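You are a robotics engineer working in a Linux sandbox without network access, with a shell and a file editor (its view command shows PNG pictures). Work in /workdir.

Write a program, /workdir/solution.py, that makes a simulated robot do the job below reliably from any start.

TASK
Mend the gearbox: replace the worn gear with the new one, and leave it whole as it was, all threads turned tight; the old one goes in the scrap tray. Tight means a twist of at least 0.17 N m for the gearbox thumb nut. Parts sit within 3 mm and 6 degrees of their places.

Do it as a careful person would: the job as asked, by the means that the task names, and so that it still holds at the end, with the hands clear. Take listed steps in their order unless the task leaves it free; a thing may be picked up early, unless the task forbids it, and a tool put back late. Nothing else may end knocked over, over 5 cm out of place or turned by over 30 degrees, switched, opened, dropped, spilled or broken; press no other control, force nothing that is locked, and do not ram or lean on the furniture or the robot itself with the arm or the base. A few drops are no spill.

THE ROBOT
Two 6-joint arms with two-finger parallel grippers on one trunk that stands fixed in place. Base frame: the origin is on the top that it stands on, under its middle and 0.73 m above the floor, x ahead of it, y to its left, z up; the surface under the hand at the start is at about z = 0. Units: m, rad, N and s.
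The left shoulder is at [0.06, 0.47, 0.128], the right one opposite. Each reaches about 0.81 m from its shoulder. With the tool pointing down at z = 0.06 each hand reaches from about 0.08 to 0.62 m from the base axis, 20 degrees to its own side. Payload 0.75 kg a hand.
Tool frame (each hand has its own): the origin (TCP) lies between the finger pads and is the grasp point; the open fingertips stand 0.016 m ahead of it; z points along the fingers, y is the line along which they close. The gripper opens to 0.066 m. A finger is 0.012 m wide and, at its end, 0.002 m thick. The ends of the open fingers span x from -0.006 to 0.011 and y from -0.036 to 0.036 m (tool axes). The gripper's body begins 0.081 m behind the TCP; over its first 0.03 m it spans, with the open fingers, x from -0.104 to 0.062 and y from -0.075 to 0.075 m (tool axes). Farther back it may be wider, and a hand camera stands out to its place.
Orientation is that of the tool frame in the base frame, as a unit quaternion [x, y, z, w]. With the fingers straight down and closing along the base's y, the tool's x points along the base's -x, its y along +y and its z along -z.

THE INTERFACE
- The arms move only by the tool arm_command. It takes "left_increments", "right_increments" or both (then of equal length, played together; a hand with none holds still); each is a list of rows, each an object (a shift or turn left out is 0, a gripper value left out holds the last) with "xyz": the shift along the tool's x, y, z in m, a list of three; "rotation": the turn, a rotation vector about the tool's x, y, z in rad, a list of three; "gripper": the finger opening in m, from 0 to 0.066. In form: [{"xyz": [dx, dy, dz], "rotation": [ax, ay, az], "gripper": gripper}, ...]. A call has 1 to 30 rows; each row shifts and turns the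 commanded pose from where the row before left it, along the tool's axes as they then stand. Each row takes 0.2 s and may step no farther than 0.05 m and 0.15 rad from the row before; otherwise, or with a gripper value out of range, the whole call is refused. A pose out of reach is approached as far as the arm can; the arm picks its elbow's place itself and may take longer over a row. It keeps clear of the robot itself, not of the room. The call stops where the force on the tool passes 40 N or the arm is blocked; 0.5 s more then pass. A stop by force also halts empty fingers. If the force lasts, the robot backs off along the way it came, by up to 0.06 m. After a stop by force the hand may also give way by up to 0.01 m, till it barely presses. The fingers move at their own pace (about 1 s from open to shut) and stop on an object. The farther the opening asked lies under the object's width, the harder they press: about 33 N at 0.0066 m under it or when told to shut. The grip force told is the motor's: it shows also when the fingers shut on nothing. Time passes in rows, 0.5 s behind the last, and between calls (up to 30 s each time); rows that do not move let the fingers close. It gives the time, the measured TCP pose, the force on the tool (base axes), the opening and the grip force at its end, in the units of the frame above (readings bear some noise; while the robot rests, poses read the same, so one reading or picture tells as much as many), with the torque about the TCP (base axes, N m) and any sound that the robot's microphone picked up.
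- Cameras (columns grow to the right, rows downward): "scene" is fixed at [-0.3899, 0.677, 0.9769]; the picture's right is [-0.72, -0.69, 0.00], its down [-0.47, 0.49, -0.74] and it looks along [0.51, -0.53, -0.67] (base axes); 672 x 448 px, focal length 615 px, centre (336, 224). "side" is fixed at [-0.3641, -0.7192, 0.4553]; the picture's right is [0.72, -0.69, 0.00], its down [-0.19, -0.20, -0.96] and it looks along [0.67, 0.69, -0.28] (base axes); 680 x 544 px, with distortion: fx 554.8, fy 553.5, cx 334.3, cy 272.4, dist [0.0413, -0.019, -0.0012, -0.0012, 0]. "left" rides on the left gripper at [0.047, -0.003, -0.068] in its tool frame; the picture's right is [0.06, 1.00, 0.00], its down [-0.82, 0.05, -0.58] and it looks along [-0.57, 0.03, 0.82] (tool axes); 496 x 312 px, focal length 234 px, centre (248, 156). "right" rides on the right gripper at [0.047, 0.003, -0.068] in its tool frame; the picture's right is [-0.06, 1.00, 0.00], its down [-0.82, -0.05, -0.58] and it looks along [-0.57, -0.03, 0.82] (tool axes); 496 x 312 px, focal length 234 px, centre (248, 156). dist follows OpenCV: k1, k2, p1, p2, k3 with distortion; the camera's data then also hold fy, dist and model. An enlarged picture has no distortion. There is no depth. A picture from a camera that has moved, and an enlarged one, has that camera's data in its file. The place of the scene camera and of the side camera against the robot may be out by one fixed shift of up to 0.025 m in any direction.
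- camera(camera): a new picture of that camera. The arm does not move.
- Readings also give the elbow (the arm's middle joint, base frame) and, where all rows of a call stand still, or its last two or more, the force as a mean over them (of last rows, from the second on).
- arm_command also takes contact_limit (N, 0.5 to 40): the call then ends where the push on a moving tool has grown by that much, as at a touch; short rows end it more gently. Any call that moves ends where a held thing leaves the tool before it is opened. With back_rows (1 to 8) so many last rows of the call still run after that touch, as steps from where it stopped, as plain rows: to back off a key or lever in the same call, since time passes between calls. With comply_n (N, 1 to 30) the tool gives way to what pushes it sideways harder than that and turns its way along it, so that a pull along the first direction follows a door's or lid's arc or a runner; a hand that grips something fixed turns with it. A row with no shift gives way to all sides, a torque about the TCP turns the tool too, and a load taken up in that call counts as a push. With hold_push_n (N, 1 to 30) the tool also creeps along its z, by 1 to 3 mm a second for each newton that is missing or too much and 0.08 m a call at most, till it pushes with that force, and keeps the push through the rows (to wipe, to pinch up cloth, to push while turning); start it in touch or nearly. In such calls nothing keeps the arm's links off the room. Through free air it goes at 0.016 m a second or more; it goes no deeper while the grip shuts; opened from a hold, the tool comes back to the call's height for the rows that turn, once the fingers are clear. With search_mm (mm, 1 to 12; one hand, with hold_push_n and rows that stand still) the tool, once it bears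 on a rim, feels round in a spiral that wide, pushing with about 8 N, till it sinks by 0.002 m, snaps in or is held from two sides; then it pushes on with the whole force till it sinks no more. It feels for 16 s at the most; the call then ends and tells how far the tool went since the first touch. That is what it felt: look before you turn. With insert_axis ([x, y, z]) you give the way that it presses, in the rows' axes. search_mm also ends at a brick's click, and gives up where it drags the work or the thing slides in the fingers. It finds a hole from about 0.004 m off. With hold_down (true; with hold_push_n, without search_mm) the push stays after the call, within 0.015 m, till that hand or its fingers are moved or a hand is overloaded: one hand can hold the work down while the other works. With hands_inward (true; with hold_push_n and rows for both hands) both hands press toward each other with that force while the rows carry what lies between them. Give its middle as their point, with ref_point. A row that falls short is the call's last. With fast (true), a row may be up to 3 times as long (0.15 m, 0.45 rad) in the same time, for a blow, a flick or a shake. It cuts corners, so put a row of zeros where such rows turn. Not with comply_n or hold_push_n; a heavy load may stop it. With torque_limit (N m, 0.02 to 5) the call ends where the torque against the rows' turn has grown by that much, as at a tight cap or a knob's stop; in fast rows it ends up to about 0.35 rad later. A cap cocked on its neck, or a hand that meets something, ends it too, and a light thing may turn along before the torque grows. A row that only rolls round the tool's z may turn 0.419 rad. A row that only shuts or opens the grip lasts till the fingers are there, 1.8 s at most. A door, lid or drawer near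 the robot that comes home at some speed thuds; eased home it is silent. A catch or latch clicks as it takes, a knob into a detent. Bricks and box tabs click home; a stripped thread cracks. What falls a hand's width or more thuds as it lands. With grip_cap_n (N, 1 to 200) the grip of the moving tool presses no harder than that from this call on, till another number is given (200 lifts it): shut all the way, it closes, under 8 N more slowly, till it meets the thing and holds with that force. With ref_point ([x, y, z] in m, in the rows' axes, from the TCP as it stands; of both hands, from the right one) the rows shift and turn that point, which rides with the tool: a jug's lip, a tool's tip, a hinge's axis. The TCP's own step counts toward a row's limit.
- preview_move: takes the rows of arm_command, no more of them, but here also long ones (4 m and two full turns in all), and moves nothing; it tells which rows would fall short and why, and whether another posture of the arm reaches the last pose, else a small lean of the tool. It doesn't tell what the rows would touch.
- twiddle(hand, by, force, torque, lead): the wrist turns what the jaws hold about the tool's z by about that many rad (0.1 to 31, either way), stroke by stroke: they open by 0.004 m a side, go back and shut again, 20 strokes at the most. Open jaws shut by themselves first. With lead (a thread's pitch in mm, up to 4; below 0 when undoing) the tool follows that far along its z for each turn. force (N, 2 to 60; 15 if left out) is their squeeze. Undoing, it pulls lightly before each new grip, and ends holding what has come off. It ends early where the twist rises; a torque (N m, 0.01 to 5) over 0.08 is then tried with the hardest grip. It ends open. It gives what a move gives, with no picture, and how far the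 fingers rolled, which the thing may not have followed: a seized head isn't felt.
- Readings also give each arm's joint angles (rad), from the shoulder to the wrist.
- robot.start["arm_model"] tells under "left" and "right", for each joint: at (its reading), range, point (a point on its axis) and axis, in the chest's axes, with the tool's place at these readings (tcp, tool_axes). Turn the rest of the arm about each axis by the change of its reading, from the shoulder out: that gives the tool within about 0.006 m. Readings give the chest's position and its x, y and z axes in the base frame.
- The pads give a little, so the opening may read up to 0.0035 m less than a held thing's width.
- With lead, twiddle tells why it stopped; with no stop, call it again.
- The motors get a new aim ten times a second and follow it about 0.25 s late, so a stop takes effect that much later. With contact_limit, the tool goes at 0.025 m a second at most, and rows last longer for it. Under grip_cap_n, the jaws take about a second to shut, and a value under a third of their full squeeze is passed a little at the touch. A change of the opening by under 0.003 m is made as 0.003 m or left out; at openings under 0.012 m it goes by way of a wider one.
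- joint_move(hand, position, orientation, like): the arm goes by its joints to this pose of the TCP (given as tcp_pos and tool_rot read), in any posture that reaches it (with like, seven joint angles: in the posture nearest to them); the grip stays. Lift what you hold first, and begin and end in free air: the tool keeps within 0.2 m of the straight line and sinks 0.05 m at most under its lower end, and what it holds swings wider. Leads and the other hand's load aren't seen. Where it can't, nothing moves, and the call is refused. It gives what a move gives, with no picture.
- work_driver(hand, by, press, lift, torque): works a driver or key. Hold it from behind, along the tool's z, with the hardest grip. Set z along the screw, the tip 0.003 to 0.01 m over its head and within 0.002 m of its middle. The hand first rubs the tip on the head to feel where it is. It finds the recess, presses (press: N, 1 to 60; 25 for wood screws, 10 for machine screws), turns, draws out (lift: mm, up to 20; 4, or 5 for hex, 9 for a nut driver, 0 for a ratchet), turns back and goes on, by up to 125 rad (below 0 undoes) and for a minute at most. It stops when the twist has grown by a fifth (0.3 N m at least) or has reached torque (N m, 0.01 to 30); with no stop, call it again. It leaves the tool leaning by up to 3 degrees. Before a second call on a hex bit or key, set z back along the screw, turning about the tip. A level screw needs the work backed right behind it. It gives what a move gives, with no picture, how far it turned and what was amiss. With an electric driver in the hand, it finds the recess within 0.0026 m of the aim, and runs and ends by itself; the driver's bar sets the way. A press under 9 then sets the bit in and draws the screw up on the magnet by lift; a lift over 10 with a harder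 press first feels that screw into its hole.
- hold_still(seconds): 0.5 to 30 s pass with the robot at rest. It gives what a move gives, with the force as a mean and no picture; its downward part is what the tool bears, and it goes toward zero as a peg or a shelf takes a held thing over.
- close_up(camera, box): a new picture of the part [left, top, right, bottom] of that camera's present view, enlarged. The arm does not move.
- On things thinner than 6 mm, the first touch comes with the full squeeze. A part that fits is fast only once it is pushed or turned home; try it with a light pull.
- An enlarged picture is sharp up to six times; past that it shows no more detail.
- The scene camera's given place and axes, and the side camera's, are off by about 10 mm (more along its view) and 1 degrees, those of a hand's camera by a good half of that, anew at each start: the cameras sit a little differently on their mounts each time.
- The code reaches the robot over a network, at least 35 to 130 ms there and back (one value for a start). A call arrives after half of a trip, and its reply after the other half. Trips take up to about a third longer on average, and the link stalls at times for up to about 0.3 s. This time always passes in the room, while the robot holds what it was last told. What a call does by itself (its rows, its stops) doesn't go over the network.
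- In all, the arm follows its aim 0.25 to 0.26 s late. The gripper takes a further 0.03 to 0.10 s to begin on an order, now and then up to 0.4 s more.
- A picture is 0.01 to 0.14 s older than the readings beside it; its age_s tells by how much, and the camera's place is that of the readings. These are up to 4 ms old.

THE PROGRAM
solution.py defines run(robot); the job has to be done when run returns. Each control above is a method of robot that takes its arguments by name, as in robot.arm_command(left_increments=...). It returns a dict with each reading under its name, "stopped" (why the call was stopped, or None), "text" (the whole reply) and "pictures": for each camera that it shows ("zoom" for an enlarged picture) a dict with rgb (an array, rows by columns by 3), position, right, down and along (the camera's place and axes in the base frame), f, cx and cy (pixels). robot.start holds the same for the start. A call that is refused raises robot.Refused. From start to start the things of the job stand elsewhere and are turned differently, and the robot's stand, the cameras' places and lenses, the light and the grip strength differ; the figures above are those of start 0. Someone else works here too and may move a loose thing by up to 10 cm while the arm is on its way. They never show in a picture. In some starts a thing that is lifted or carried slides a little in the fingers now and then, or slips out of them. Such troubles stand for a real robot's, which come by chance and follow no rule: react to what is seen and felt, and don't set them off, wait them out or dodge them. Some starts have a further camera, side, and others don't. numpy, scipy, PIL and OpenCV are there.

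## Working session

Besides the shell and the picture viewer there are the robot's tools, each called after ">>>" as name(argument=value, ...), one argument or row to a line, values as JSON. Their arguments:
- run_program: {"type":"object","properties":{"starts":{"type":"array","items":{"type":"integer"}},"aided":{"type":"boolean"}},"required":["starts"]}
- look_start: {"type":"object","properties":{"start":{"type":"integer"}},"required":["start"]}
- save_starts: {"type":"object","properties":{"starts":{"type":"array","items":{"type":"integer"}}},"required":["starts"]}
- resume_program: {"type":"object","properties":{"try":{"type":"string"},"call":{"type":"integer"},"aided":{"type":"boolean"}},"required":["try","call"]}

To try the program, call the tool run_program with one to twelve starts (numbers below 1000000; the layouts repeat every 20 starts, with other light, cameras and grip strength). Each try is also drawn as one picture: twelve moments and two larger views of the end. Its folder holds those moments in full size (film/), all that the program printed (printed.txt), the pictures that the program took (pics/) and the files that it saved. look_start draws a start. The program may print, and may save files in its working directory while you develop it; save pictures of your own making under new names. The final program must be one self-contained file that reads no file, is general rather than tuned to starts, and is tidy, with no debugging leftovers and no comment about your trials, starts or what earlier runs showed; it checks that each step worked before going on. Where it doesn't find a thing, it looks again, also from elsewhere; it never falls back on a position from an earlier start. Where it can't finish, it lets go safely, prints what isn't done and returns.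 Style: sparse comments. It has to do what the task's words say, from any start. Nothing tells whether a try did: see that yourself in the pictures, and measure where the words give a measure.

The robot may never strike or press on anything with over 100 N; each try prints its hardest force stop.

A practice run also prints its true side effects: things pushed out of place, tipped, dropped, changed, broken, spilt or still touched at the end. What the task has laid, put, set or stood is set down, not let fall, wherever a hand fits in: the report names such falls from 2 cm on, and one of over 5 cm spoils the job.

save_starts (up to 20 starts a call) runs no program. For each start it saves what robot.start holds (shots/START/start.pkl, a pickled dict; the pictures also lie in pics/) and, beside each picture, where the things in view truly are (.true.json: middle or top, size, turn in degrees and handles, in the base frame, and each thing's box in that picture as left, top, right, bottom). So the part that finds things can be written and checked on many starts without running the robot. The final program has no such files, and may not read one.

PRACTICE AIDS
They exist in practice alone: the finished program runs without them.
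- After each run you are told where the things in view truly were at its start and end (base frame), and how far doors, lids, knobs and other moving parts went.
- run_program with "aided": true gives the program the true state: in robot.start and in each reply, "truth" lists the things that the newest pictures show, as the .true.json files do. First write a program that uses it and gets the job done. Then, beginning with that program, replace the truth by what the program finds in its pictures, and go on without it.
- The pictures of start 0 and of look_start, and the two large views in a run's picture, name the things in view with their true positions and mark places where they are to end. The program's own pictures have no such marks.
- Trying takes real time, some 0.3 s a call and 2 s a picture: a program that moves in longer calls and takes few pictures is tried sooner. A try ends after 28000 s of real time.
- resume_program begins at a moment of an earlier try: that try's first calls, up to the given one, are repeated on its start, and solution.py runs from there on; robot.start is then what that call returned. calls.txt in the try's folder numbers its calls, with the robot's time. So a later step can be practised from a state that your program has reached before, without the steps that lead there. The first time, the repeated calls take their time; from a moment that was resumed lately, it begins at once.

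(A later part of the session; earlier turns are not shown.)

```bash
cd /workdir; for d in runs/056_start26[5-9] runs/056_start27*; do echo $d; grep -h "^TIGHT\|^REGRIP\|^STROKE" $d/log.txt | tail -32 | awk '/^STROKE/{s=$0; t=""; next} /^TIGHT /{t=t" "$2":"$3; next} {print s; print t; print; t=""}'; done | cut -c1-420; cat dev/summ.py
```

```text
runs/056_start265
STROKE 788.5 False 0.0228 -0.198 [-0.05, 0.09, -0.05]
 1.177:0.02 1.124:0.01 1.074:0.04 1.024:0.03 0.972:0.04 0.927:0.14 0.882:0.08 0.835:0.13 0.782:0.18 0.734:0.19 0.69:0.27 0.635:0.31 0.595:0.29 0.545:0.32 0.494:0.36 0.447:0.39
TIGHTENED friction 0.03 twist 0.33 11 1.8 0.0228 0.0228
runs/056_start266
STROKE 821.7 False 0.0226 -0.161 [-0.06, -0.19, -0.08]
 1.158:0.0 1.11:0.01 1.059:-0.01 1.006:-0.01 0.961:0.03 0.916:0.09 0.868:0.12 0.814:0.18 0.772:0.16 0.724:0.21 0.675:0.25 0.629:0.3 0.578:0.31 0.53:0.34
TIGHTENED friction 0.00 twist 0.31 9 1.8 0.023 0.023
runs/056_start267
STROKE 783.2 False 0.0226 -0.148 [-0.12, -0.18, -0.07]
 1.158:-0.01 1.109:0.03 1.057:-0.01 1.003:0.01 0.963:-0.03 0.913:0.11 0.87:0.09 0.822:0.13 0.769:0.14 0.722:0.21 0.683:0.24 0.624:0.26 0.582:0.3 0.538:0.34 0.476:0.33
TIGHTENED friction 0.00 twist 0.32 10 1.8 0.0229 0.0229
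runs/056_start268
STROKE 805.9 False 0.0228 -0.104 [-0.14, -0.12, -0.08]
 1.164:0.04 1.112:0.01 1.062:0.04 1.013:0.05 0.952:-0.03 0.916:0.12 0.868:0.14 0.821:0.11 0.769:0.16 0.723:0.2 0.677:0.3 0.624:0.26 0.58:0.31 0.536:0.33 0.486:0.34
TIGHTENED friction 0.02 twist 0.31 10 1.8 0.0228 0.0228
runs/056_start269
STROKE 783.5 False 0.0228 -0.172 [-0.21, -0.09, -0.1]
 1.161:0.04 1.117:0.05 1.063:0.02 1.012:-0.01 0.961:0.01 0.922:0.13 0.875:0.2 0.823:0.17 0.773:0.21 0.729:0.25 0.681:0.24 0.634:0.33 0.582:0.31 0.534:0.33 0.481:0.27 0.431:0.28 0.382:0.31
REGRIP [0.11 0.18 0.15 0.19 0.23 0.22 0.31 0.29 0.31 0.25 0.26 0.29] 0.0231 0.0228
STROKE 783.5 False 0.0228 -0.172 [-0.21, -0.09, -0.1]
 1.162:0.03 1.12:0.0 1.06:0.01 1.017:0.04 0.963:0.02 0.931:0.28 0.888:0.37 0.842:0.34
TIGHTENED friction 0.02 twist 0.31 3 1.6 0.0228 0.0224
runs/056_start270
STROKE 819.7 False 0.0229 -1.178 [0.22, 0.22, -0.12]
 1.16:0.0 1.113:-0.03 1.062:0.03 1.012:0.03 0.967:0.03 0.917:0.1 0.873:0.11 0.821:0.14 0.778:0.13 0.73:0.18 0.683:0.25 0.63:0.26 0.585:0.32 0.539:0.33 0.489:0.41
TIGHTENED friction 0.01 twist 0.34 10 1.8 0.0227 0.0226
runs/056_start271
STROKE 814.2 False 0.0222 -0.307 [0.1, -0.12, -0.1]
 1.155:0.0 1.11:-0.03 1.061:-0.02 1.008:-0.01 0.963:-0.02 0.916:0.08 0.866:0.12 0.821:0.14 0.769:0.18 0.726:0.19 0.675:0.19 0.627:0.27 0.573:0.31 0.538:0.28
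TIGHTENED friction -0.02 twist 0.31 9 1.8 0.0222 0.0218
runs/056_start273
STROKE 809.6 False 0.0224 -0.23 [0.04, 0.0, -0.08]
 1.16:-0.03 1.102:-0.02 1.052:0.03 1.007:0.0 0.955:-0.01 0.913:0.11 0.867:0.14 0.813:0.13 0.765:0.17 0.723:0.29 0.668:0.26 0.627:0.28 0.579:0.34 0.525:0.36
TIGHTENED friction -0.00 twist 0.33 9 1.8 0.0228 0.0228
"""summary of a batch: python3 dev/summ.py 018"""
import sys,glob,re
for d in sorted(glob.glob('/workdir/runs/%s_*'%sys.argv[1])):
    try: L=open(d+'/log.txt').read().split('\n')
    except FileNotFoundError: continue
    steps=[l for l in L if l.startswith('=== STEP')]
    print('##',d.split('/')[-1],' '.join(l.split('clock')[1].split()[0].split('.')[0] for l in steps))
    step=0
    for l in L:
        if l.startswith('=== STEP'): step=l.split()[2]
        if re.match(r'TROUBLE|REGRIP|CRASH|UNMEAS|HOLD|SEAT|ENTER|PULL|LAY|NUT|SCRAP|TIGHTEN|    STOP',l):
            w=re.sub(r' +',' ',l); n=[float(x) for x in re.findall(r'-?\d+\.?\d*(?:e-?\d+)?',l)]
            odd=True
            if l.startswith('HOLD'): odd=max(map(abs,n[:3]))>1.5 or n[3]>3
            if l.startswith('SEAT'): odd=max(map(abs,n[:3]))>1.5 or n[3]>1.5
            if l.startswith('ENTER'): odd=n[0]>(31 if 'gear' in l else 11 if 'bridge' in l else 6.5)
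            if l.startswith('PULL'): odd='None' in l or (n[1]>6)!=(n[2]>7.55)
            if l.startswith('LAY'): odd=abs(n[4])>2.5
            if l.startswith('NUT'): odd='None' in l or (len(n)>1 and abs(n[0]-n[1])>1.2)
            if l.startswith('SCRAP'): odd=max(map(abs,n[:2]))>6
            if l.startswith('TIGHTENED'): odd=n[3]!=1.8 or n[2]>15
            if 'STOP' in l: odd='torque' not in l
            if odd: print('  ',step,w[:150])
```

```bash
cd /workdir; python3 - <<'E'
import re
L=[l.split() for l in open('runs/057_start434/calls.txt')]
t=[float(l[1]) for l in L]
s=''
for i,l in enumerate(L):
    if t[i]>440: s+=('C ' if l[3]!='arm_command' else '%s:%.1f '%(l[0],t[i]-t[i-1]))
print(s)
E
```

```text
256:4.2 C 258:1.5 259:1.2 260:4.4 261:4.1 262:4.6 263:4.0 C 265:1.8 266:1.2 267:1.2 268:1.2 269:10.4 270:4.0 271:6.5 272:1.8 C 274:1.7 275:1.0 276:1.0 277:1.0 278:1.0 279:1.2 280:1.0 281:1.0 282:1.0 283:1.1 284:1.0 285:1.0 286:1.0 287:1.0 288:1.0 289:1.0 290:1.0 291:1.0 292:1.0 C 294:2.2 295:5.0 296:3.4 C 298:2.2 C 300:1.5 301:1.2 302:1.2 303:1.2 304:1.2 305:1.4 306:3.7 C 308:3.0 309:1.6 C 311:1.8 312:1.1 313:1.3 314:1.2 315:1.2 316:1.2 317:1.2 318:1.6 319:3.8 320:1.2 C 322:1.5 323:4.0 C 325:1.6 326:4.0 327:4.0 328:4.0 329:4.0 C 331:1.7 332:4.0 333:4.0 334:1.2 335:5.2 336:4.0 C 338:1.6 339:1.2 340:10.8 341:4.5 342:1.2 343:1.2 344:5.8 345:1.8 C 347:2.0 348:1.2 349:1.2 350:1.2 351:1.1 352:1.0 353:1.0 354:1.0 355:0.9 356:1.2 357:1.0 358:1.0 359:1.0 360:1.1 361:1.0 362:1.0 363:1.0 364:1.0 365:1.0 366:1.0 C 368:3.0 369:3.4 
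```

```bash
cd /workdir; python3 - <<'E'
import glob,json
from PIL import Image, ImageDraw
rows=[]
for run in ('057_start424','057_start429'):
    fs=sorted(glob.glob(f'runs/{run}/pics/*.png'))
    sc=[i for i,f in enumerate(fs) if 'scene' in f and int(f.split('/')[-1][:3])>40]
    print(run,[fs[i].split('/')[-1] for i in sc])
    for i in sc: rows.append([fs[i-3],fs[i-1],fs[i]])
W,H=420,270
S=Image.new('RGB',(W*3,H*len(rows)))
for r,row in enumerate(rows):
    for c,f in enumerate(row):
        im=Image.open(f).convert('RGB').resize((W,H)); ImageDraw.Draw(im).text((4,4),f[5:17]+' '+f.split('/')[-1],fill=(255,255,0)); S.paste(im,(c*W,r*H))
S.save('view/m.png')
E
```

```text
057_start424 ['286_scene.png']
057_start429 ['161_scene.png', '183_scene.png']
```

View /workdir/view/m.png

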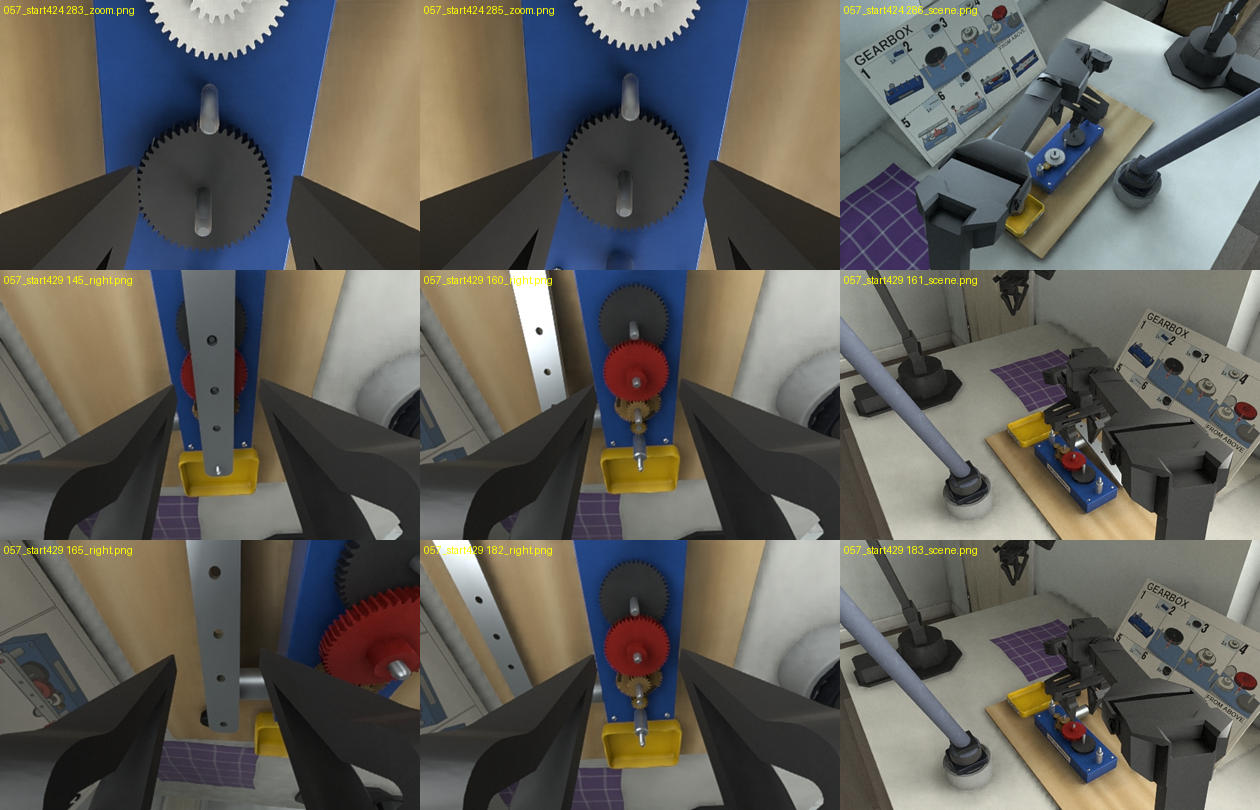

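>>> run_program(
  starts=[436,437,438,439,440,441,442,443,444,449,458,464],
)

```text
start 436: the program ran to its end; ended at 681 s after 383 calls; force stops 0; side effects: none; picture: runs/058_start436/film.png
truly, at the start (base frame, m): output gear middle [0.175, -0.051, 0.048], turned -90.0 degrees; new gear middle [0.25, -0.247, 0.016], turned -90.0 degrees; middle gear middle [0.175, -0.015, 0.058], turned -90.0 degrees; bearing bridge middle [0.175, -0.015, 0.077], turned -90.0 degrees; gearbox thumb nut middle [0.175, 0.073, 0.089], turned -90.0 degrees; gearbox thumb nut middle [0.175, -0.103, 0.089], turned -90.0 degrees; worn gear middle [0.175, 0.021, 0.053], turned -90.0 degrees; scrap top [0.175, 0.163, 0.013], turned -90.0 degrees; gearbox leaflet middle [0.478, -0.004, 0.133], turned -91.0 degrees; gearbox case middle [0.2, -0.015, 0.049], turned -90.0 degrees; gearbox board middle [0.21, -0.015, 0.005], turned -90.0 degrees; dust cloth middle [0.351, 0.374, 0.001], its own corners [[0.218, 0.51, 0.002], [0.214, 0.25, 0.001], [0.477, 0.243, 0.001], [0.48, 0.503, 0.002]], 100% lying open; scrap tray middle [0.175, 0.163, 0.02], turned -90.0 degrees
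truly, at the end (base frame, m): output gear middle [0.175, -0.049, 0.048], turned -91.0 degrees; new gear middle [0.177, 0.023, 0.053], turned -85.0 degrees; middle gear middle [0.176, -0.013, 0.058], turned -91.0 degrees; bearing bridge middle [0.176, -0.014, 0.077], turned -91.0 degrees; gearbox thumb nut middle [0.177, 0.074, 0.089], turned 42.0 degrees; gearbox thumb nut middle [0.175, -0.102, 0.089], turned 39.0 degrees; worn gear middle [0.176, 0.159, 0.023], turned -86.0 degrees; scrap top [0.175, 0.162, 0.013], turned -90.0 degrees; dust cloth middle [0.351, 0.374, 0.001], its own corners [[0.218, 0.51, 0.002], [0.214, 0.25, 0.001], [0.477, 0.243, 0.001], [0.48, 0.503, 0.002]], 100% lying open; scrap tray middle [0.175, 0.162, 0.02], turned -90.0 degrees; gearbox leaflet middle [0.478, -0.004, 0.133], turned -91.0 degrees
Trying again: the bridge is not where it was
The gearbox is mended.

start 437: the program ran to its end; ended at 719 s after 421 calls; force stops 0; side effects: none; picture: runs/058_start437/film.png
truly, at the start (base frame, m): output gear middle [0.325, -0.101, 0.048], turned -90.0 degrees; new gear middle [0.336, -0.216, 0.019], turned -3.0 degrees; middle gear middle [0.325, -0.065, 0.058], turned -90.0 degrees; bearing bridge middle [0.325, -0.065, 0.077], turned -90.0 degrees; gearbox thumb nut middle [0.325, 0.023, 0.089], turned -90.0 degrees; gearbox thumb nut middle [0.325, -0.153, 0.089], turned -90.0 degrees; worn gear middle [0.325, -0.029, 0.053], turned -90.0 degrees; scrap top [0.325, 0.113, 0.013], turned -90.0 degrees; scrap tray middle [0.325, 0.113, 0.02], turned -90.0 degrees; gearbox case middle [0.35, -0.065, 0.049], turned -90.0 degrees; gearbox board middle [0.36, -0.065, 0.005], turned -90.0 degrees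; gearbox leaflet middle [0.633, -0.044, 0.133], turned -89.0 degrees; dust cloth middle [0.501, 0.324, 0.001], its own corners [[0.368, 0.46, 0.002], [0.364, 0.2, 0.001], [0.627, 0.193, 0.001], [0.63, 0.453, 0.002]], 100% lying open
truly, at the end (base frame, m): output gear middle [0.323, -0.1, 0.048], turned -89.0 degrees; new gear middle [0.322, -0.028, 0.053], turned -3.0 degrees; middle gear middle [0.323, -0.064, 0.058], turned -89.0 degrees; bearing bridge middle [0.323, -0.064, 0.077], turned -89.0 degrees; gearbox thumb nut middle [0.321, 0.024, 0.089], turned 43.0 degrees; gearbox thumb nut middle [0.323, -0.152, 0.089], turned 36.0 degrees; worn gear middle [0.327, 0.111, 0.023], turned -90.0 degrees; scrap top [0.325, 0.113, 0.013], turned -90.0 degrees; dust cloth middle [0.501, 0.324, 0.001], its own corners [[0.368, 0.46, 0.002], [0.364, 0.2, 0.001], [0.627, 0.193, 0.001], [0.63, 0.453, 0.002]], 100% lying open; scrap tray middle [0.325, 0.113, 0.02], turned -90.0 degrees; gearbox case middle [0.347, -0.064, 0.049], turned -89.0 degrees; gearbox board middle [0.361, -0.065, 0.005], turned -90.0 degrees
Trying again: the scrap tray is not where it was
The gearbox is mended.

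start 438: the program ran to its end; ended at 703 s after 410 calls; force stops 0; side effects: none; picture: runs/058_start438/film.png
truly, at the start (base frame, m): output gear middle [0.225, -0.101, 0.048], turned -90.0 degrees; new gear middle [0.262, -0.282, 0.019], turned 27.0 degrees; middle gear middle [0.225, -0.065, 0.058], turned -90.0 degrees; bearing bridge middle [0.225, -0.065, 0.077], turned -90.0 degrees; gearbox thumb nut middle [0.225, 0.023, 0.089], turned -90.0 degrees; gearbox thumb nut middle [0.225, -0.153, 0.089], turned -90.0 degrees; worn gear middle [0.225, -0.029, 0.053], turned -90.0 degrees; scrap top [0.225, 0.113, 0.013], turned -90.0 degrees; scrap tray middle [0.225, 0.113, 0.02], turned -90.0 degrees; gearbox case middle [0.25, -0.065, 0.049], turned -90.0 degrees; gearbox leaflet middle [0.531, -0.069, 0.133], turned -89.0 degrees; gearbox board middle [0.26, -0.065, 0.005], turned -90.0 degrees; dust cloth middle [0.401, 0.324, 0.001], its own corners [[0.268, 0.46, 0.002], [0.264, 0.2, 0.001], [0.527, 0.193, 0.001], [0.53, 0.453, 0.002]], 100% lying open
truly, at the end (base frame, m): output gear middle [0.22, -0.101, 0.048], turned -91.0 degrees; new gear middle [0.221, -0.029, 0.053], turned 26.0 degrees; middle gear middle [0.221, -0.065, 0.058], turned -91.0 degrees; bearing bridge middle [0.22, -0.065, 0.077], turned -91.0 degrees; gearbox thumb nut middle [0.222, 0.023, 0.089], turned 41.0 degrees; gearbox thumb nut middle [0.219, -0.153, 0.089], turned 33.0 degrees; worn gear middle [0.226, 0.111, 0.023], turned -90.0 degrees; scrap top [0.225, 0.114, 0.013], turned -90.0 degrees; dust cloth middle [0.401, 0.324, 0.001], its own corners [[0.268, 0.46, 0.002], [0.264, 0.2, 0.001], [0.527, 0.193, 0.001], [0.53,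 0.453, 0.002]], 100% lying open; scrap tray middle [0.225, 0.114, 0.02], turned -90.0 degrees; gearbox leaflet middle [0.531, -0.069, 0.133], turned -89.0 degrees; gearbox board middle [0.26, -0.063, 0.005], turned -90.0 degrees; gearbox case middle [0.245, -0.065, 0.049], turned -91.0 degrees
The gearbox is mended.

start 439: the program ran to its end; ended at 928 s after 533 calls; force stops 0; side effects: none; picture: runs/058_start439/film.png
truly, at the start (base frame, m): output gear middle [0.275, -0.001, 0.048], turned -90.0 degrees; new gear middle [0.414, -0.144, 0.019], turned -44.0 degrees; middle gear middle [0.275, 0.035, 0.058], turned -90.0 degrees; bearing bridge middle [0.275, 0.035, 0.077], turned -90.0 degrees; gearbox thumb nut middle [0.275, 0.123, 0.089], turned -90.0 degrees; gearbox thumb nut middle [0.275, -0.053, 0.089], turned -90.0 degrees; worn gear middle [0.275, 0.071, 0.053], turned -90.0 degrees; scrap top [0.275, 0.213, 0.013], turned -90.0 degrees; gearbox case middle [0.3, 0.035, 0.049], turned -90.0 degrees; gearbox board middle [0.31, 0.035, 0.005], turned -90.0 degrees; scrap tray middle [0.275, 0.213, 0.02], turned -90.0 degrees; gearbox leaflet middle [0.575, 0.029, 0.133], turned -91.0 degrees; dust cloth middle [0.451, 0.424, 0.001], its own corners [[0.318, 0.56, 0.002], [0.314, 0.3, 0.001], [0.577, 0.293, 0.001], [0.58, 0.553, 0.002]], 100% lying open
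truly, at the end (base frame, m): output gear middle [0.275, -0.002, 0.048], turned -89.0 degrees; new gear middle [0.274, 0.069, 0.053], turned -45.0 degrees; middle gear middle [0.274, 0.033, 0.058], turned -163.0 degrees; bearing bridge middle [0.274, 0.033, 0.077], turned -89.0 degrees; gearbox thumb nut middle [0.273, 0.122, 0.089], turned 58.0 degrees; gearbox thumb nut middle [0.275, -0.054, 0.089], turned 38.0 degrees; worn gear middle [0.27, 0.211, 0.023], turned -89.0 degrees; scrap top [0.267, 0.212, 0.013], turned -88.0 degrees; dust cloth middle [0.451, 0.424, 0.001], its own corners [[0.318, 0.56, 0.002], [0.314, 0.3, 0.001], [0.577, 0.293, 0.001], [0.58, 0.553, 0.002]], 100% lying open; scrap tray middle [0.267, 0.212, 0.02], turned -88.0 degrees; gearbox case middle [0.299, 0.034, 0.049], turned -89.0 degrees; gearbox board middle [0.311, 0.033, 0.005], turned -90.0 degrees
Trying again: stopped in row 7 (left hand): the held thing left the tool
Trying again: stopped in row 7 (right hand): the held thing left the tool
Trying again: stopped in row 4 (left hand): the held thing left the tool
The gearbox is mended.

start 440: the program ran to its end; ended at 711 s after 395 calls; force stops 0; side effects: none; picture: runs/058_start440/film.png
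truly, at the start (base frame, m): output gear middle [0.175, -0.001, 0.048], turned -90.0 degrees; new gear middle [0.295, -0.178, 0.019], turned 165.0 degrees; middle gear middle [0.175, 0.035, 0.058], turned -90.0 degrees; bearing bridge middle [0.175, 0.035, 0.077], turned -90.0 degrees; gearbox thumb nut middle [0.175, 0.123, 0.089], turned -90.0 degrees; gearbox thumb nut middle [0.175, -0.053, 0.089], turned -90.0 degrees; worn gear middle [0.175, 0.071, 0.053], turned -90.0 degrees; scrap top [0.175, 0.213, 0.013], turned -90.0 degrees; gearbox case middle [0.2, 0.035, 0.049], turned -90.0 degrees; gearbox board middle [0.21, 0.035, 0.005], turned -90.0 degrees; gearbox leaflet middle [0.486, 0.026, 0.133], turned -91.0 degrees; dust cloth middle [0.351, 0.424, 0.001], its own corners [[0.218, 0.56, 0.002], [0.214, 0.3, 0.001], [0.477, 0.293, 0.001], [0.48, 0.553, 0.002]], 100% lying open; scrap tray middle [0.175, 0.213, 0.02], turned -90.0 degrees
truly, at the end (base frame, m): output gear middle [0.177, -0.002, 0.048], turned -90.0 degrees; new gear middle [0.177, 0.07, 0.053], turned 165.0 degrees; middle gear middle [0.177, 0.033, 0.058], turned -89.0 degrees; bearing bridge middle [0.177, 0.033, 0.077], turned -90.0 degrees; gearbox thumb nut middle [0.177, 0.122, 0.089], turned 37.0 degrees; gearbox thumb nut middle [0.176, -0.054, 0.089], turned 34.0 degrees; worn gear middle [0.178, 0.211, 0.023], turned -89.0 degrees; scrap top [0.175, 0.211, 0.013], turned -90.0 degrees; dust cloth middle [0.351, 0.424, 0.001], its own corners [[0.218, 0.56, 0.002], [0.214, 0.3, 0.001], [0.477, 0.293, 0.001], [0.48, 0.553, 0.002]], 100% lying open; scrap tray middle [0.175, 0.211, 0.02], turned -90.0 degrees; gearbox leaflet middle [0.486, 0.026, 0.133], turned -91.0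 degrees; gearbox case middle [0.202, 0.034, 0.049], turned -90.0 degrees; gearbox board middle [0.21, 0.032, 0.005], turned -90.0 degrees
The gearbox is mended.

start 441: the program ran to its end; ended at 659 s after 383 calls; force stops 0; side effects: none; picture: runs/058_start441/film.png
truly, at the start (base frame, m): output gear middle [0.225, -0.051, 0.048], turned -90.0 degrees; new gear middle [0.261, -0.226, 0.019], turned 34.0 degrees; middle gear middle [0.225, -0.015, 0.058], turned -90.0 degrees; bearing bridge middle [0.225, -0.015, 0.077], turned -90.0 degrees; gearbox thumb nut middle [0.225, 0.073, 0.089], turned -90.0 degrees; gearbox thumb nut middle [0.225, -0.103, 0.089], turned -90.0 degrees; worn gear middle [0.225, 0.021, 0.053], turned -90.0 degrees; scrap top [0.225, 0.163, 0.013], turned -90.0 degrees; scrap tray middle [0.225, 0.163, 0.02], turned -90.0 degrees; gearbox case middle [0.25, -0.015, 0.049], turned -90.0 degrees; gearbox board middle [0.26, -0.015, 0.005], turned -90.0 degrees; gearbox leaflet middle [0.528, -0.025, 0.133], turned -89.0 degrees; dust cloth middle [0.401, 0.374, 0.001], its own corners [[0.268, 0.51, 0.002], [0.264, 0.25, 0.001], [0.527, 0.243, 0.001], [0.53, 0.503, 0.002]], 100% lying open
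truly, at the end (base frame, m): output gear middle [0.223, -0.046, 0.048], turned -91.0 degrees; new gear middle [0.224, 0.026, 0.053], turned 33.0 degrees; middle gear middle [0.224, -0.01, 0.058], turned -91.0 degrees; bearing bridge middle [0.224, -0.009, 0.077], turned -91.0 degrees; gearbox thumb nut middle [0.225, 0.078, 0.089], turned 42.0 degrees; gearbox thumb nut middle [0.222, -0.098, 0.089], turned 42.0 degrees; worn gear middle [0.226, 0.162, 0.023], turned -91.0 degrees; scrap top [0.226, 0.165, 0.013], turned -90.0 degrees; dust cloth middle [0.401, 0.374, 0.001], its own corners [[0.268, 0.51, 0.002], [0.264, 0.25, 0.001], [0.527, 0.243, 0.001], [0.53, 0.503, 0.002]], 100% lying open; scrap tray middle [0.226, 0.165, 0.02], turned -90.0 degrees; gearbox leaflet middle [0.528, -0.025, 0.133], turned -89.0 degrees
The gearbox is mended.

start 442: the program ran to its end; ended at 749 s after 431 calls; force stops 0; side effects: none; picture: runs/058_start442/film.png
truly, at the start (base frame, m): output gear middle [0.175, -0.151, 0.048], turned -90.0 degrees; new gear middle [0.267, -0.354, 0.015], turned -6.0 degrees; middle gear middle [0.175, -0.115, 0.058], turned -90.0 degrees; bearing bridge middle [0.175, -0.115, 0.077], turned -90.0 degrees; gearbox thumb nut middle [0.175, -0.027, 0.089], turned -90.0 degrees; gearbox thumb nut middle [0.175, -0.203, 0.089], turned -90.0 degrees; worn gear middle [0.175, -0.079, 0.053], turned -90.0 degrees; scrap top [0.175, 0.063, 0.013], turned -90.0 degrees; scrap tray middle [0.175, 0.063, 0.02], turned -90.0 degrees; gearbox case middle [0.2, -0.115, 0.049], turned -90.0 degrees; gearbox board middle [0.21, -0.115, 0.005], turned -90.0 degrees; gearbox leaflet middle [0.481, -0.131, 0.133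], turned -88.0 degrees; dust cloth middle [0.351, 0.274, 0.001], its own corners [[0.218, 0.41, 0.002], [0.214, 0.15, 0.001], [0.477, 0.143, 0.001], [0.48, 0.403, 0.002]], 100% lying open
truly, at the end (base frame, m): output gear middle [0.175, -0.149, 0.048], turned -90.0 degrees; new gear middle [0.175, -0.077, 0.053], turned -15.0 degrees; middle gear middle [0.175, -0.113, 0.058], turned -90.0 degrees; bearing bridge middle [0.175, -0.113, 0.077], turned -90.0 degrees; gearbox thumb nut middle [0.175, -0.026, 0.089], turned 37.0 degrees; gearbox thumb nut middle [0.175, -0.202, 0.089], turned 22.0 degrees; worn gear middle [0.178, 0.064, 0.023], turned -90.0 degrees; scrap top [0.175, 0.064, 0.013], turned -90.0 degrees; dust cloth middle [0.351, 0.274, 0.001], its own corners [[0.218, 0.41, 0.002], [0.214, 0.15, 0.001], [0.477, 0.143, 0.001], [0.48, 0.403, 0.002]], 100% lying open; gearbox leaflet middle [0.481, -0.131, 0.133], turned -88.0 degrees; gearbox board middle [0.211, -0.113, 0.005], turned -90.0 degrees; gearbox case middle [0.2, -0.114, 0.049], turned -90.0 degrees; scrap tray middle [0.175, 0.064, 0.02], turned -90.0 degrees
Trying again: stopped in row 6 (right hand): the held thing left the tool
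Trying again: the bridge lay too close to the gearbox
Trying again: the middle gear sat askew in the fingers
The gearbox is mended.

start 443: the program ran to its end; ended at 661 s after 377 calls; force stops 0; side effects: none; picture: runs/058_start443/film.png
truly, at the start (base frame, m): output gear middle [0.225, -0.051, 0.048], turned -90.0 degrees; new gear middle [0.273, -0.228, 0.019], turned -110.0 degrees; middle gear middle [0.225, -0.015, 0.058], turned -90.0 degrees; bearing bridge middle [0.225, -0.015, 0.077], turned -90.0 degrees; gearbox thumb nut middle [0.225, 0.073, 0.089], turned -90.0 degrees; gearbox thumb nut middle [0.225, -0.103, 0.089], turned -90.0 degrees; worn gear middle [0.225, 0.021, 0.053], turned -90.0 degrees; scrap top [0.225, 0.163, 0.013], turned -90.0 degrees; scrap tray middle [0.225, 0.163, 0.02], turned -90.0 degrees; gearbox leaflet middle [0.525, -0.015, 0.133], turned -90.0 degrees; gearbox case middle [0.25, -0.015, 0.049], turned -90.0 degrees; gearbox board middle [0.26, -0.015, 0.005], turned -90.0 degrees; dust cloth middle [0.401, 0.374, 0.001], its own corners [[0.268, 0.51, 0.002], [0.264, 0.25, 0.001], [0.527, 0.243, 0.001], [0.53, 0.503, 0.002]], 100% lying open
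truly, at the end (base frame, m): output gear middle [0.222, -0.049, 0.048], turned -89.0 degrees; new gear middle [0.221, 0.022, 0.053], turned -109.0 degrees; middle gear middle [0.222, -0.013, 0.058], turned -89.0 degrees; bearing bridge middle [0.222, -0.013, 0.077], turned -89.0 degrees; gearbox thumb nut middle [0.221, 0.074, 0.089], turned 36.0 degrees; gearbox thumb nut middle [0.223, -0.101, 0.089], turned 32.0 degrees; worn gear middle [0.227, 0.161, 0.023], turned -89.0 degrees; scrap top [0.225, 0.163, 0.013], turned -90.0 degrees; dust cloth middle [0.401, 0.374, 0.001], its own corners [[0.268, 0.51, 0.002], [0.264, 0.25, 0.001], [0.527, 0.243, 0.001], [0.53, 0.503, 0.002]], 100% lying open; scrap tray middle [0.225, 0.163, 0.02], turned -90.0 degrees; gearbox leaflet middle [0.525, -0.015, 0.133], turned -90.0 degrees; gearbox board middle [0.26, -0.014, 0.005], turned -90.0 degrees
Trying again: the thumb nut is not where it was
The gearbox is mended.

start 444: the program ran to its end; ended at 692 s after 402 calls; force stops 0; side effects: none; picture: runs/058_start444/film.png
truly, at the start (base frame, m): output gear middle [0.175, -0.001, 0.048], turned -90.0 degrees; new gear middle [0.248, -0.208, 0.014], turned 92.0 degrees; middle gear middle [0.175, 0.035, 0.058], turned -90.0 degrees; bearing bridge middle [0.175, 0.035, 0.077], turned -90.0 degrees; gearbox thumb nut middle [0.175, 0.123, 0.089], turned -90.0 degrees; gearbox thumb nut middle [0.175, -0.053, 0.089], turned -90.0 degrees; worn gear middle [0.175, 0.071, 0.053], turned -90.0 degrees; scrap top [0.175, 0.213, 0.013], turned -90.0 degrees; dust cloth middle [0.351, 0.424, 0.001], its own corners [[0.218, 0.56, 0.002], [0.214, 0.3, 0.001], [0.477, 0.293, 0.001],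 [0.48, 0.553, 0.002]], 100% lying open; scrap tray middle [0.175, 0.213, 0.02], turned -90.0 degrees
truly, at the end (base frame, m): output gear middle [0.171, 0.0, 0.048], turned -91.0 degrees; new gear middle [0.172, 0.072, 0.053], turned 90.0 degrees; middle gear middle [0.172, 0.036, 0.058], turned -91.0 degrees; bearing bridge middle [0.171, 0.035, 0.077], turned -91.0 degrees; gearbox thumb nut middle [0.173, 0.124, 0.089], turned 35.0 degrees; gearbox thumb nut middle [0.17, -0.052, 0.089], turned 34.0 degrees; worn gear middle [0.175, 0.209, 0.023], turned -90.0 degrees; scrap top [0.175, 0.212, 0.013], turned -90.0 degrees; dust cloth middle [0.351, 0.424, 0.001], its own corners [[0.218, 0.56, 0.002], [0.214, 0.3, 0.001], [0.477, 0.293, 0.001], [0.48, 0.553, 0.002]], 100% lying open; scrap tray middle [0.175, 0.212, 0.02], turned -90.0 degrees; gearbox leaflet middle [0.488, 0.035, 0.133], turned -91.0 degrees
The gearbox is mended.

start 449: the program ran to its end; ended at 684 s after 386 calls; force stops 0; side effects: none; picture: runs/058_start449/film.png
truly, at the start (base frame, m): output gear middle [0.225, -0.101, 0.048], turned -90.0 degrees; new gear middle [0.375, -0.238, 0.019], turned -29.0 degrees; middle gear middle [0.225, -0.065, 0.058], turned -90.0 degrees; bearing bridge middle [0.225, -0.065, 0.077], turned -90.0 degrees; gearbox thumb nut middle [0.225, 0.023, 0.089], turned -90.0 degrees; gearbox thumb nut middle [0.225, -0.153, 0.089], turned -90.0 degrees; worn gear middle [0.225, -0.029, 0.053], turned -90.0 degrees; scrap top [0.225, 0.113, 0.013], turned -90.0 degrees; scrap tray middle [0.225, 0.113, 0.02], turned -90.0 degrees; gearbox case middle [0.25, -0.065, 0.049], turned -90.0 degrees; gearbox leaflet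 middle [0.534, -0.078, 0.133], turned -91.0 degrees; gearbox board middle [0.26, -0.065, 0.005], turned -90.0 degrees; dust cloth middle [0.401, 0.324, 0.001], its own corners [[0.268, 0.46, 0.002], [0.264, 0.2, 0.001], [0.527, 0.193, 0.001], [0.53, 0.453, 0.002]], 100% lying open
truly, at the end (base frame, m): output gear middle [0.225, -0.1, 0.048], turned -91.0 degrees; new gear middle [0.227, -0.028, 0.053], turned -29.0 degrees; middle gear middle [0.226, -0.064, 0.058], turned -92.0 degrees; bearing bridge middle [0.226, -0.065, 0.077], turned -92.0 degrees; gearbox thumb nut middle [0.228, 0.023, 0.089], turned 42.0 degrees; gearbox thumb nut middle [0.223, -0.153, 0.089], turned 42.0 degrees; worn gear middle [0.227, 0.111, 0.023], turned -89.0 degrees; scrap top [0.225, 0.113, 0.013], turned -90.0 degrees; dust cloth middle [0.401, 0.324, 0.001], its own corners [[0.268, 0.46, 0.002], [0.264, 0.2, 0.001], [0.527, 0.193, 0.001], [0.53, 0.453, 0.002]], 100% lying open; scrap tray middle [0.225, 0.113, 0.02], turned -90.0 degrees; gearbox leaflet middle [0.534, -0.078, 0.133], turned -91.0 degrees; gearbox case middle [0.251, -0.065, 0.049], turned -91.0 degrees; gearbox board middle [0.261, -0.064, 0.005], turned -90.0 degrees
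Trying again: the new gear is not where it was
The gearbox is mended.

start 458: the program ran to its end; ended at 723 s after 400 calls; force stops 0; side effects: none; picture: runs/058_start458/film.png
truly, at the start (base frame, m): output gear middle [0.225, -0.101, 0.048], turned -90.0 degrees; new gear middle [0.262, -0.282, 0.019], turned 27.0 degrees; middle gear middle [0.225, -0.065, 0.058], turned -90.0 degrees; bearing bridge middle [0.225, -0.065, 0.077], turned -90.0 degrees; gearbox thumb nut middle [0.225, 0.023, 0.089], turned -90.0 degrees; gearbox thumb nut middle [0.225, -0.153, 0.089], turned -90.0 degrees; worn gear middle [0.225, -0.029, 0.053], turned -90.0 degrees; scrap top [0.225, 0.113, 0.013], turned -90.0 degrees; scrap tray middle [0.225, 0.113, 0.02], turned -90.0 degrees; gearbox leaflet middle [0.531, -0.069, 0.133], turned -89.0 degrees; gearbox case middle [0.25, -0.065, 0.049], turned -90.0 degrees; gearbox board middle [0.26, -0.065, 0.005], turned -90.0 degrees; dust cloth middle [0.401, 0.324, 0.001], its own corners [[0.268, 0.46, 0.002], [0.264, 0.2, 0.001], [0.527, 0.193, 0.001], [0.53, 0.453, 0.002]], 100% lying open
truly, at the end (base frame, m): output gear middle [0.225, -0.102, 0.048], turned -91.0 degrees; new gear middle [0.225, -0.03, 0.053], turned 26.0 degrees; middle gear middle [0.225, -0.066, 0.058], turned -91.0 degrees; bearing bridge middle [0.225, -0.066, 0.077], turned -91.0 degrees; gearbox thumb nut middle [0.226, 0.022, 0.089], turned -44.0 degrees; gearbox thumb nut middle [0.224, -0.154, 0.089], turned 38.0 degrees; worn gear middle [0.226, 0.109, 0.023], turned -90.0 degrees; scrap top [0.226, 0.112, 0.013], turned -90.0 degrees; dust cloth middle [0.401, 0.324, 0.001], its own corners [[0.268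, 0.46, 0.002], [0.264, 0.2, 0.001], [0.527, 0.193, 0.001], [0.53, 0.453, 0.002]], 100% lying open; scrap tray middle [0.226, 0.112, 0.02], turned -90.0 degrees; gearbox leaflet middle [0.531, -0.069, 0.133], turned -89.0 degrees; gearbox board middle [0.261, -0.067, 0.005], turned -90.0 degrees; gearbox case middle [0.25, -0.066, 0.049], turned -91.0 degrees
The gearbox is mended.

start 464: the program ran to its end; ended at 669 s after 389 calls; force stops 0; side effects: none; picture: runs/058_start464/film.png
truly, at the start (base frame, m): output gear middle [0.175, -0.001, 0.048], turned -90.0 degrees; new gear middle [0.248, -0.208, 0.014], turned 92.0 degrees; middle gear middle [0.175, 0.035, 0.058], turned -90.0 degrees; bearing bridge middle [0.175, 0.035, 0.077], turned -90.0 degrees; gearbox thumb nut middle [0.175, 0.123, 0.089], turned -90.0 degrees; gearbox thumb nut middle [0.175, -0.053, 0.089], turned -90.0 degrees; worn gear middle [0.175, 0.071, 0.053], turned -90.0 degrees; scrap top [0.175, 0.213, 0.013], turned -90.0 degrees; scrap tray middle [0.175, 0.213, 0.02], turned -90.0 degrees; dust cloth middle [0.351, 0.424, 0.001], its own corners [[0.218, 0.56, 0.002], [0.214, 0.3, 0.001], [0.477, 0.293, 0.001], [0.48, 0.553, 0.002]], 100% lying open; gearbox leaflet middle [0.488, 0.035, 0.133], turned -91.0 degrees; gearbox case middle [0.2, 0.035, 0.049], turned -90.0 degrees
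truly, at the end (base frame, m): output gear middle [0.169, -0.001, 0.048], turned -91.0 degrees; new gear middle [0.171, 0.071, 0.053], turned 97.0 degrees; middle gear middle [0.17, 0.035, 0.058], turned -92.0 degrees; bearing bridge middle [0.17, 0.035, 0.077], turned -91.0 degrees; gearbox thumb nut middle [0.172, 0.123, 0.089], turned 43.0 degrees; gearbox thumb nut middle [0.168, -0.053, 0.089], turned 32.0 degrees; worn gear middle [0.175, 0.212, 0.023], turned -90.0 degrees; scrap top [0.175, 0.214, 0.013], turned -90.0 degrees; dust cloth middle [0.351, 0.424, 0.001], its own corners [[0.218, 0.56, 0.002], [0.214, 0.3, 0.001], [0.477, 0.293, 0.001], [0.48, 0.553, 0.002]], 100% lying open; scrap tray middle [0.175, 0.214, 0.02], turned -90.0 degrees; gearbox leaflet middle [0.488, 0.035, 0.133], turned -91.0 degrees
The gearbox is mended.
```

```bash
cd /workdir; for r in 057_start424 057_start429 058_start439 058_start442; do echo $r; ls runs/$r/pics/*.png | sed 's/.*\///;s/.png//' | awk -F_ '$1>140{printf "%s%s ",$1,substr($2,1,1)}'; echo; done
python3 - <<'E'
import glob
from PIL import Image, ImageDraw
W,H=420,264
S=Image.new('RGB',(W*4,H*4))
for r,run in enumerate(('057_start424','057_start429','058_start439','058_start442')):
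    fs=sorted(glob.glob(f'runs/{run}/pics/*.png'))
    z=[i for i,f in enumerate(fs) if 'zoom' in f][-1]
    for c,f in enumerate([fs[z-2],fs[z],fs[z+3],sorted(glob.glob(f'runs/{run}/film/*.png'))[-1]]):
        im=Image.open(f).convert('RGB').resize((W,H)); ImageDraw.Draw(im).text((4,4),run+' '+f.split('/')[-1],fill=(255,255,0)); S.paste(im,(c*W,r*H))
S.save('view/m.png')
E
cmp solution.py dev/final_057.py && cmp solution.py runs/058_start464/solution.py && echo "solution.py is the tested file"; grep -n "open(\|^import\|^from\|#" solution.py | head -30; grep -n -i "trial\|debug\|earlier\|start [0-9]\|truth" solution.py
```

```text
057_start424
142r 145r 149l 151l 156l 159l 162l 164l 166l 176l 177z 179l 181l 187z 189z 192z 195l 197l 202l 203z 204l 206z 209z 212z 214l 217z 220z 230z 232z 236z 239z 241z 248l 249z 251l 252z 259l 260z 265z 267z 276l 277z 278z 279z 281z 282z 283z 284z 285z 286s 288l 289z 291z 293z 298l 299z 301l 302z 306l 307z 311l 313l 322l 324l 330l 334z 336l 342l 345l 353l 358l 362l 371l 382l 389l 411l 415z 418r 426r 430r 434r 437r 447r 457r 464r 484r 
057_start429
142z 145r 147r 160r 161s 163r 165r 169r 182r 183s 185r 187r 189r 196r 198r 201r 203r 205r 214z 216z 219z 223l 225l 231l 232z 234l 236z 238z 241z 243l 246z 250z 256r 257z 259r 260z 264r 265z 270z 272z 278r 279z 281r 282z 288r 289z 293r 295r 300r 302r 309r 314l 316l 324l 327l 333l 336l 343l 353l 361l 381l 386z 388r 395r 398r 405r 409r 420r 433r 442r 464r 
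058_start439
142r 145r 149l 151l 156l 159l 162l 164l 166l 174z 176z 179z 182l 184l 192l 193z 195l 197z 199z 202z 204l 208z 210z 217z 220z 223z 226z 229z 235l 236z 238l 239z 246l 247z 250l 251z 256l 257z 261z 264z 274l 275z 276z 277z 278z 279z 280z 281z 282z 283s 285l 286z 288z 291z 301r 302z 304z 307z 324l 325z 326z 327z 328z 329z 330z 331z 332z 333s 336r 337z 339z 341z 348z 350z 353z 356z 359z 367l 368z 370l 371z 375l 376z 380l 382l 392l 393s 395l 397l 399l 405l 407l 414l 418z 420l 428l 431l 438l 447l 450l 457l 463l 471l 493l 498z 500r 506r 509r 520r 524r 532r 540r 547r 568r 582r 
058_start442
142r 144r 155r 156s 158r 160r 168r 169s 171r 173r 175r 183r 185r 188r 191r 193r 199z 201z 205z 207r 209r 215r 216r 219r 221r 224z 226r 228z 230z 237r 239r 246r 250z 252z 259r 260z 263z 265z 268z 272z 274z 282r 283z 285r 286z 291r 292z 296r 298r 306r 308r 313r 317r 319r 330r 333r 344r 347r 354r 363r 370r 395r 398r 401r 409r 413r 419r 422r 429r 436r 444r 463r 475r 
solution.py is the tested file
6:import cv2
7:import numpy as np
8:from scipy.linalg import block_diag
9:from scipy.spatial.transform import Rotation
12:# ---- Geometry and vision
458:# ---- The things of the job
460:# The gearbox's frame: origin on the bench under the middle shaft, y along the row of shafts toward the worn gear.
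596:# ---- The arms
934:# ---- The job
936:REACH = 0.548  # from the shoulder, with the fingers straight down
937:CLEAR = 0.112  # a height over everything on the bench
938:GAP = 0.015  # how much wider than a part the fingers open
939:WRIST = 2.9  # how far the wrist turns to either side
975:    # Where things are
1088:    # Looking
1289:    # Moving
1453:    # Fitting
1515:    # The thumb nuts
1652:    # The job
```

View /workdir/view/m.png

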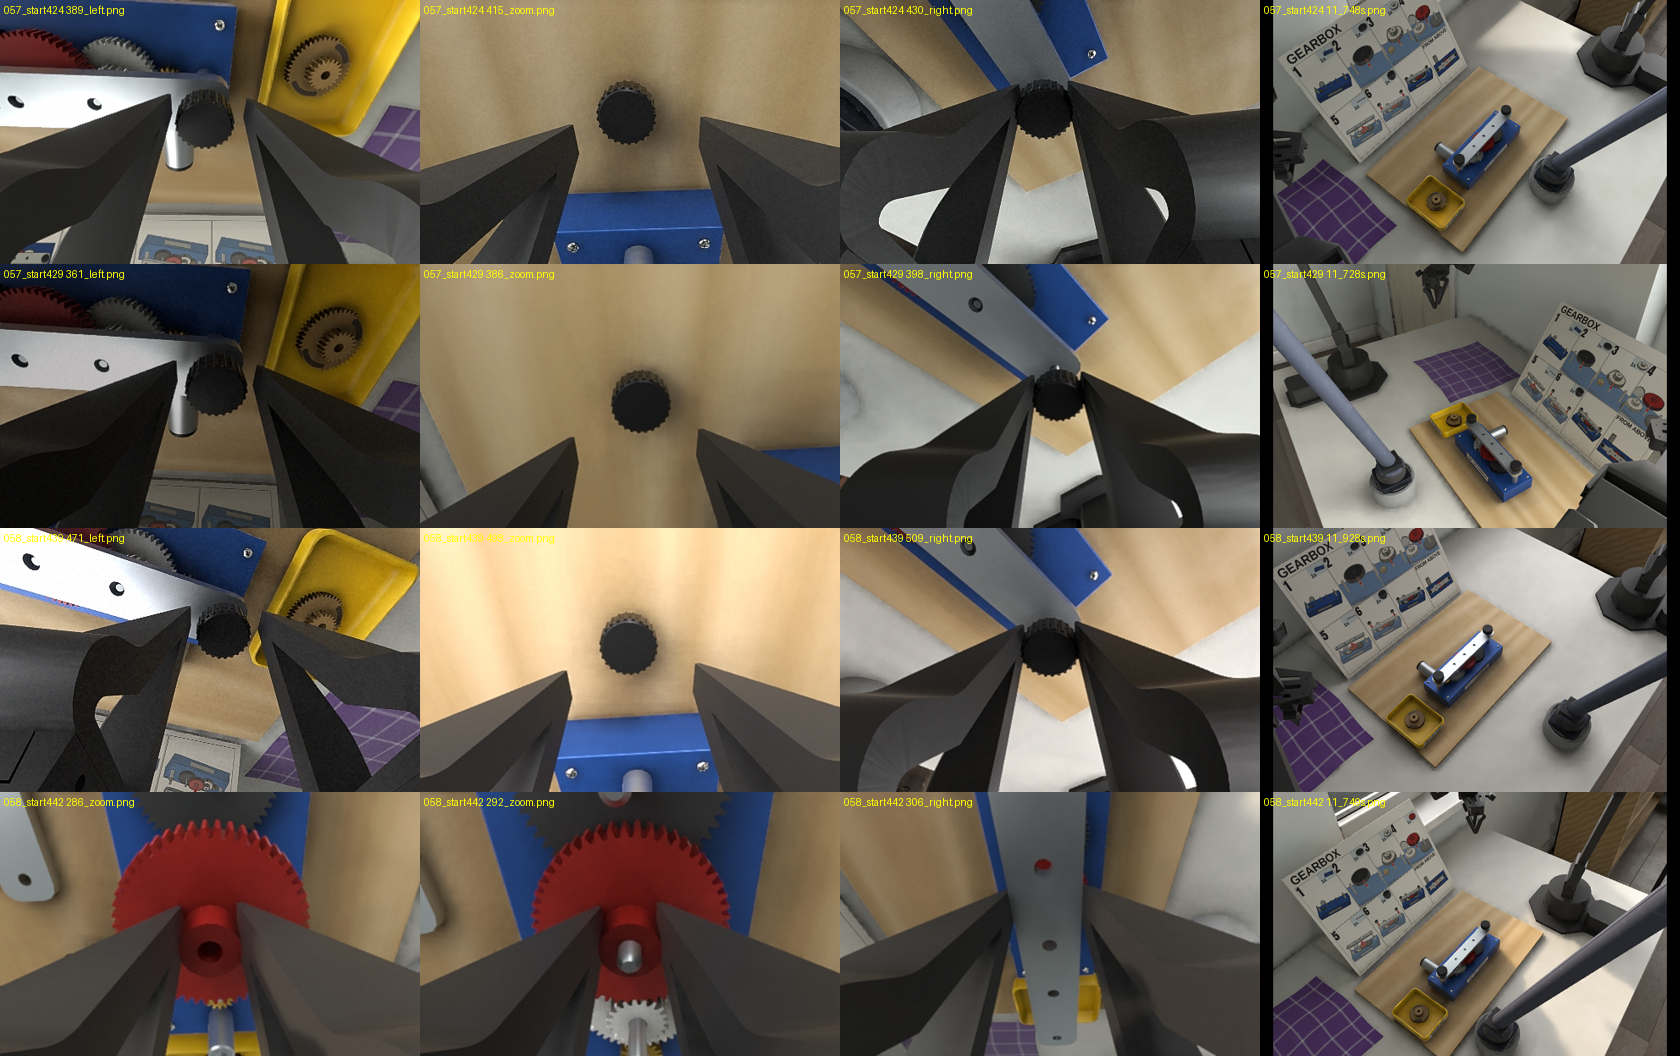

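```bash
cd /workdir; python3 - <<'E'
from PIL import Image, ImageDraw
fs=['057_start424/pics/307_zoom','058_start439/pics/288_zoom','058_start439/pics/339_zoom','058_start439/pics/376_zoom','058_start439/pics/392_left','057_start424/pics/249_zoom']
W,H=420,264
S=Image.new('RGB',(W*3,H*2))
for i,f in enumerate(fs):
    im=Image.open(f'runs/{f}.png').convert('RGB').resize((W,H)); ImageDraw.Draw(im).text((4,4),f,fill=(255,255,0)); S.paste(im,(i%3*W,i//3*H))
S.save('view/m.png')
E
```

```text
(no output)
```

View /workdir/view/m.png

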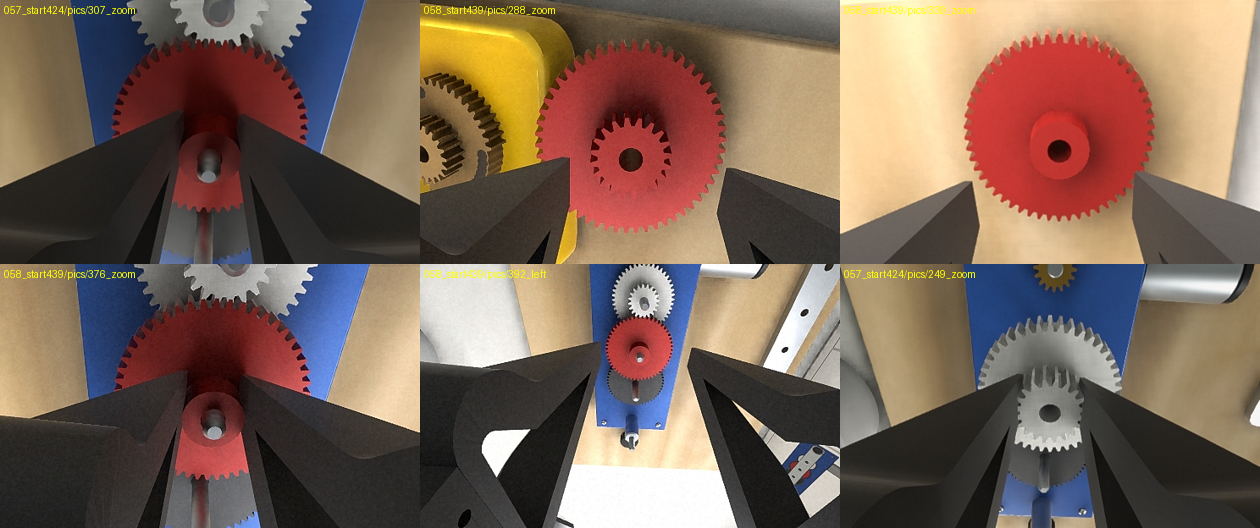

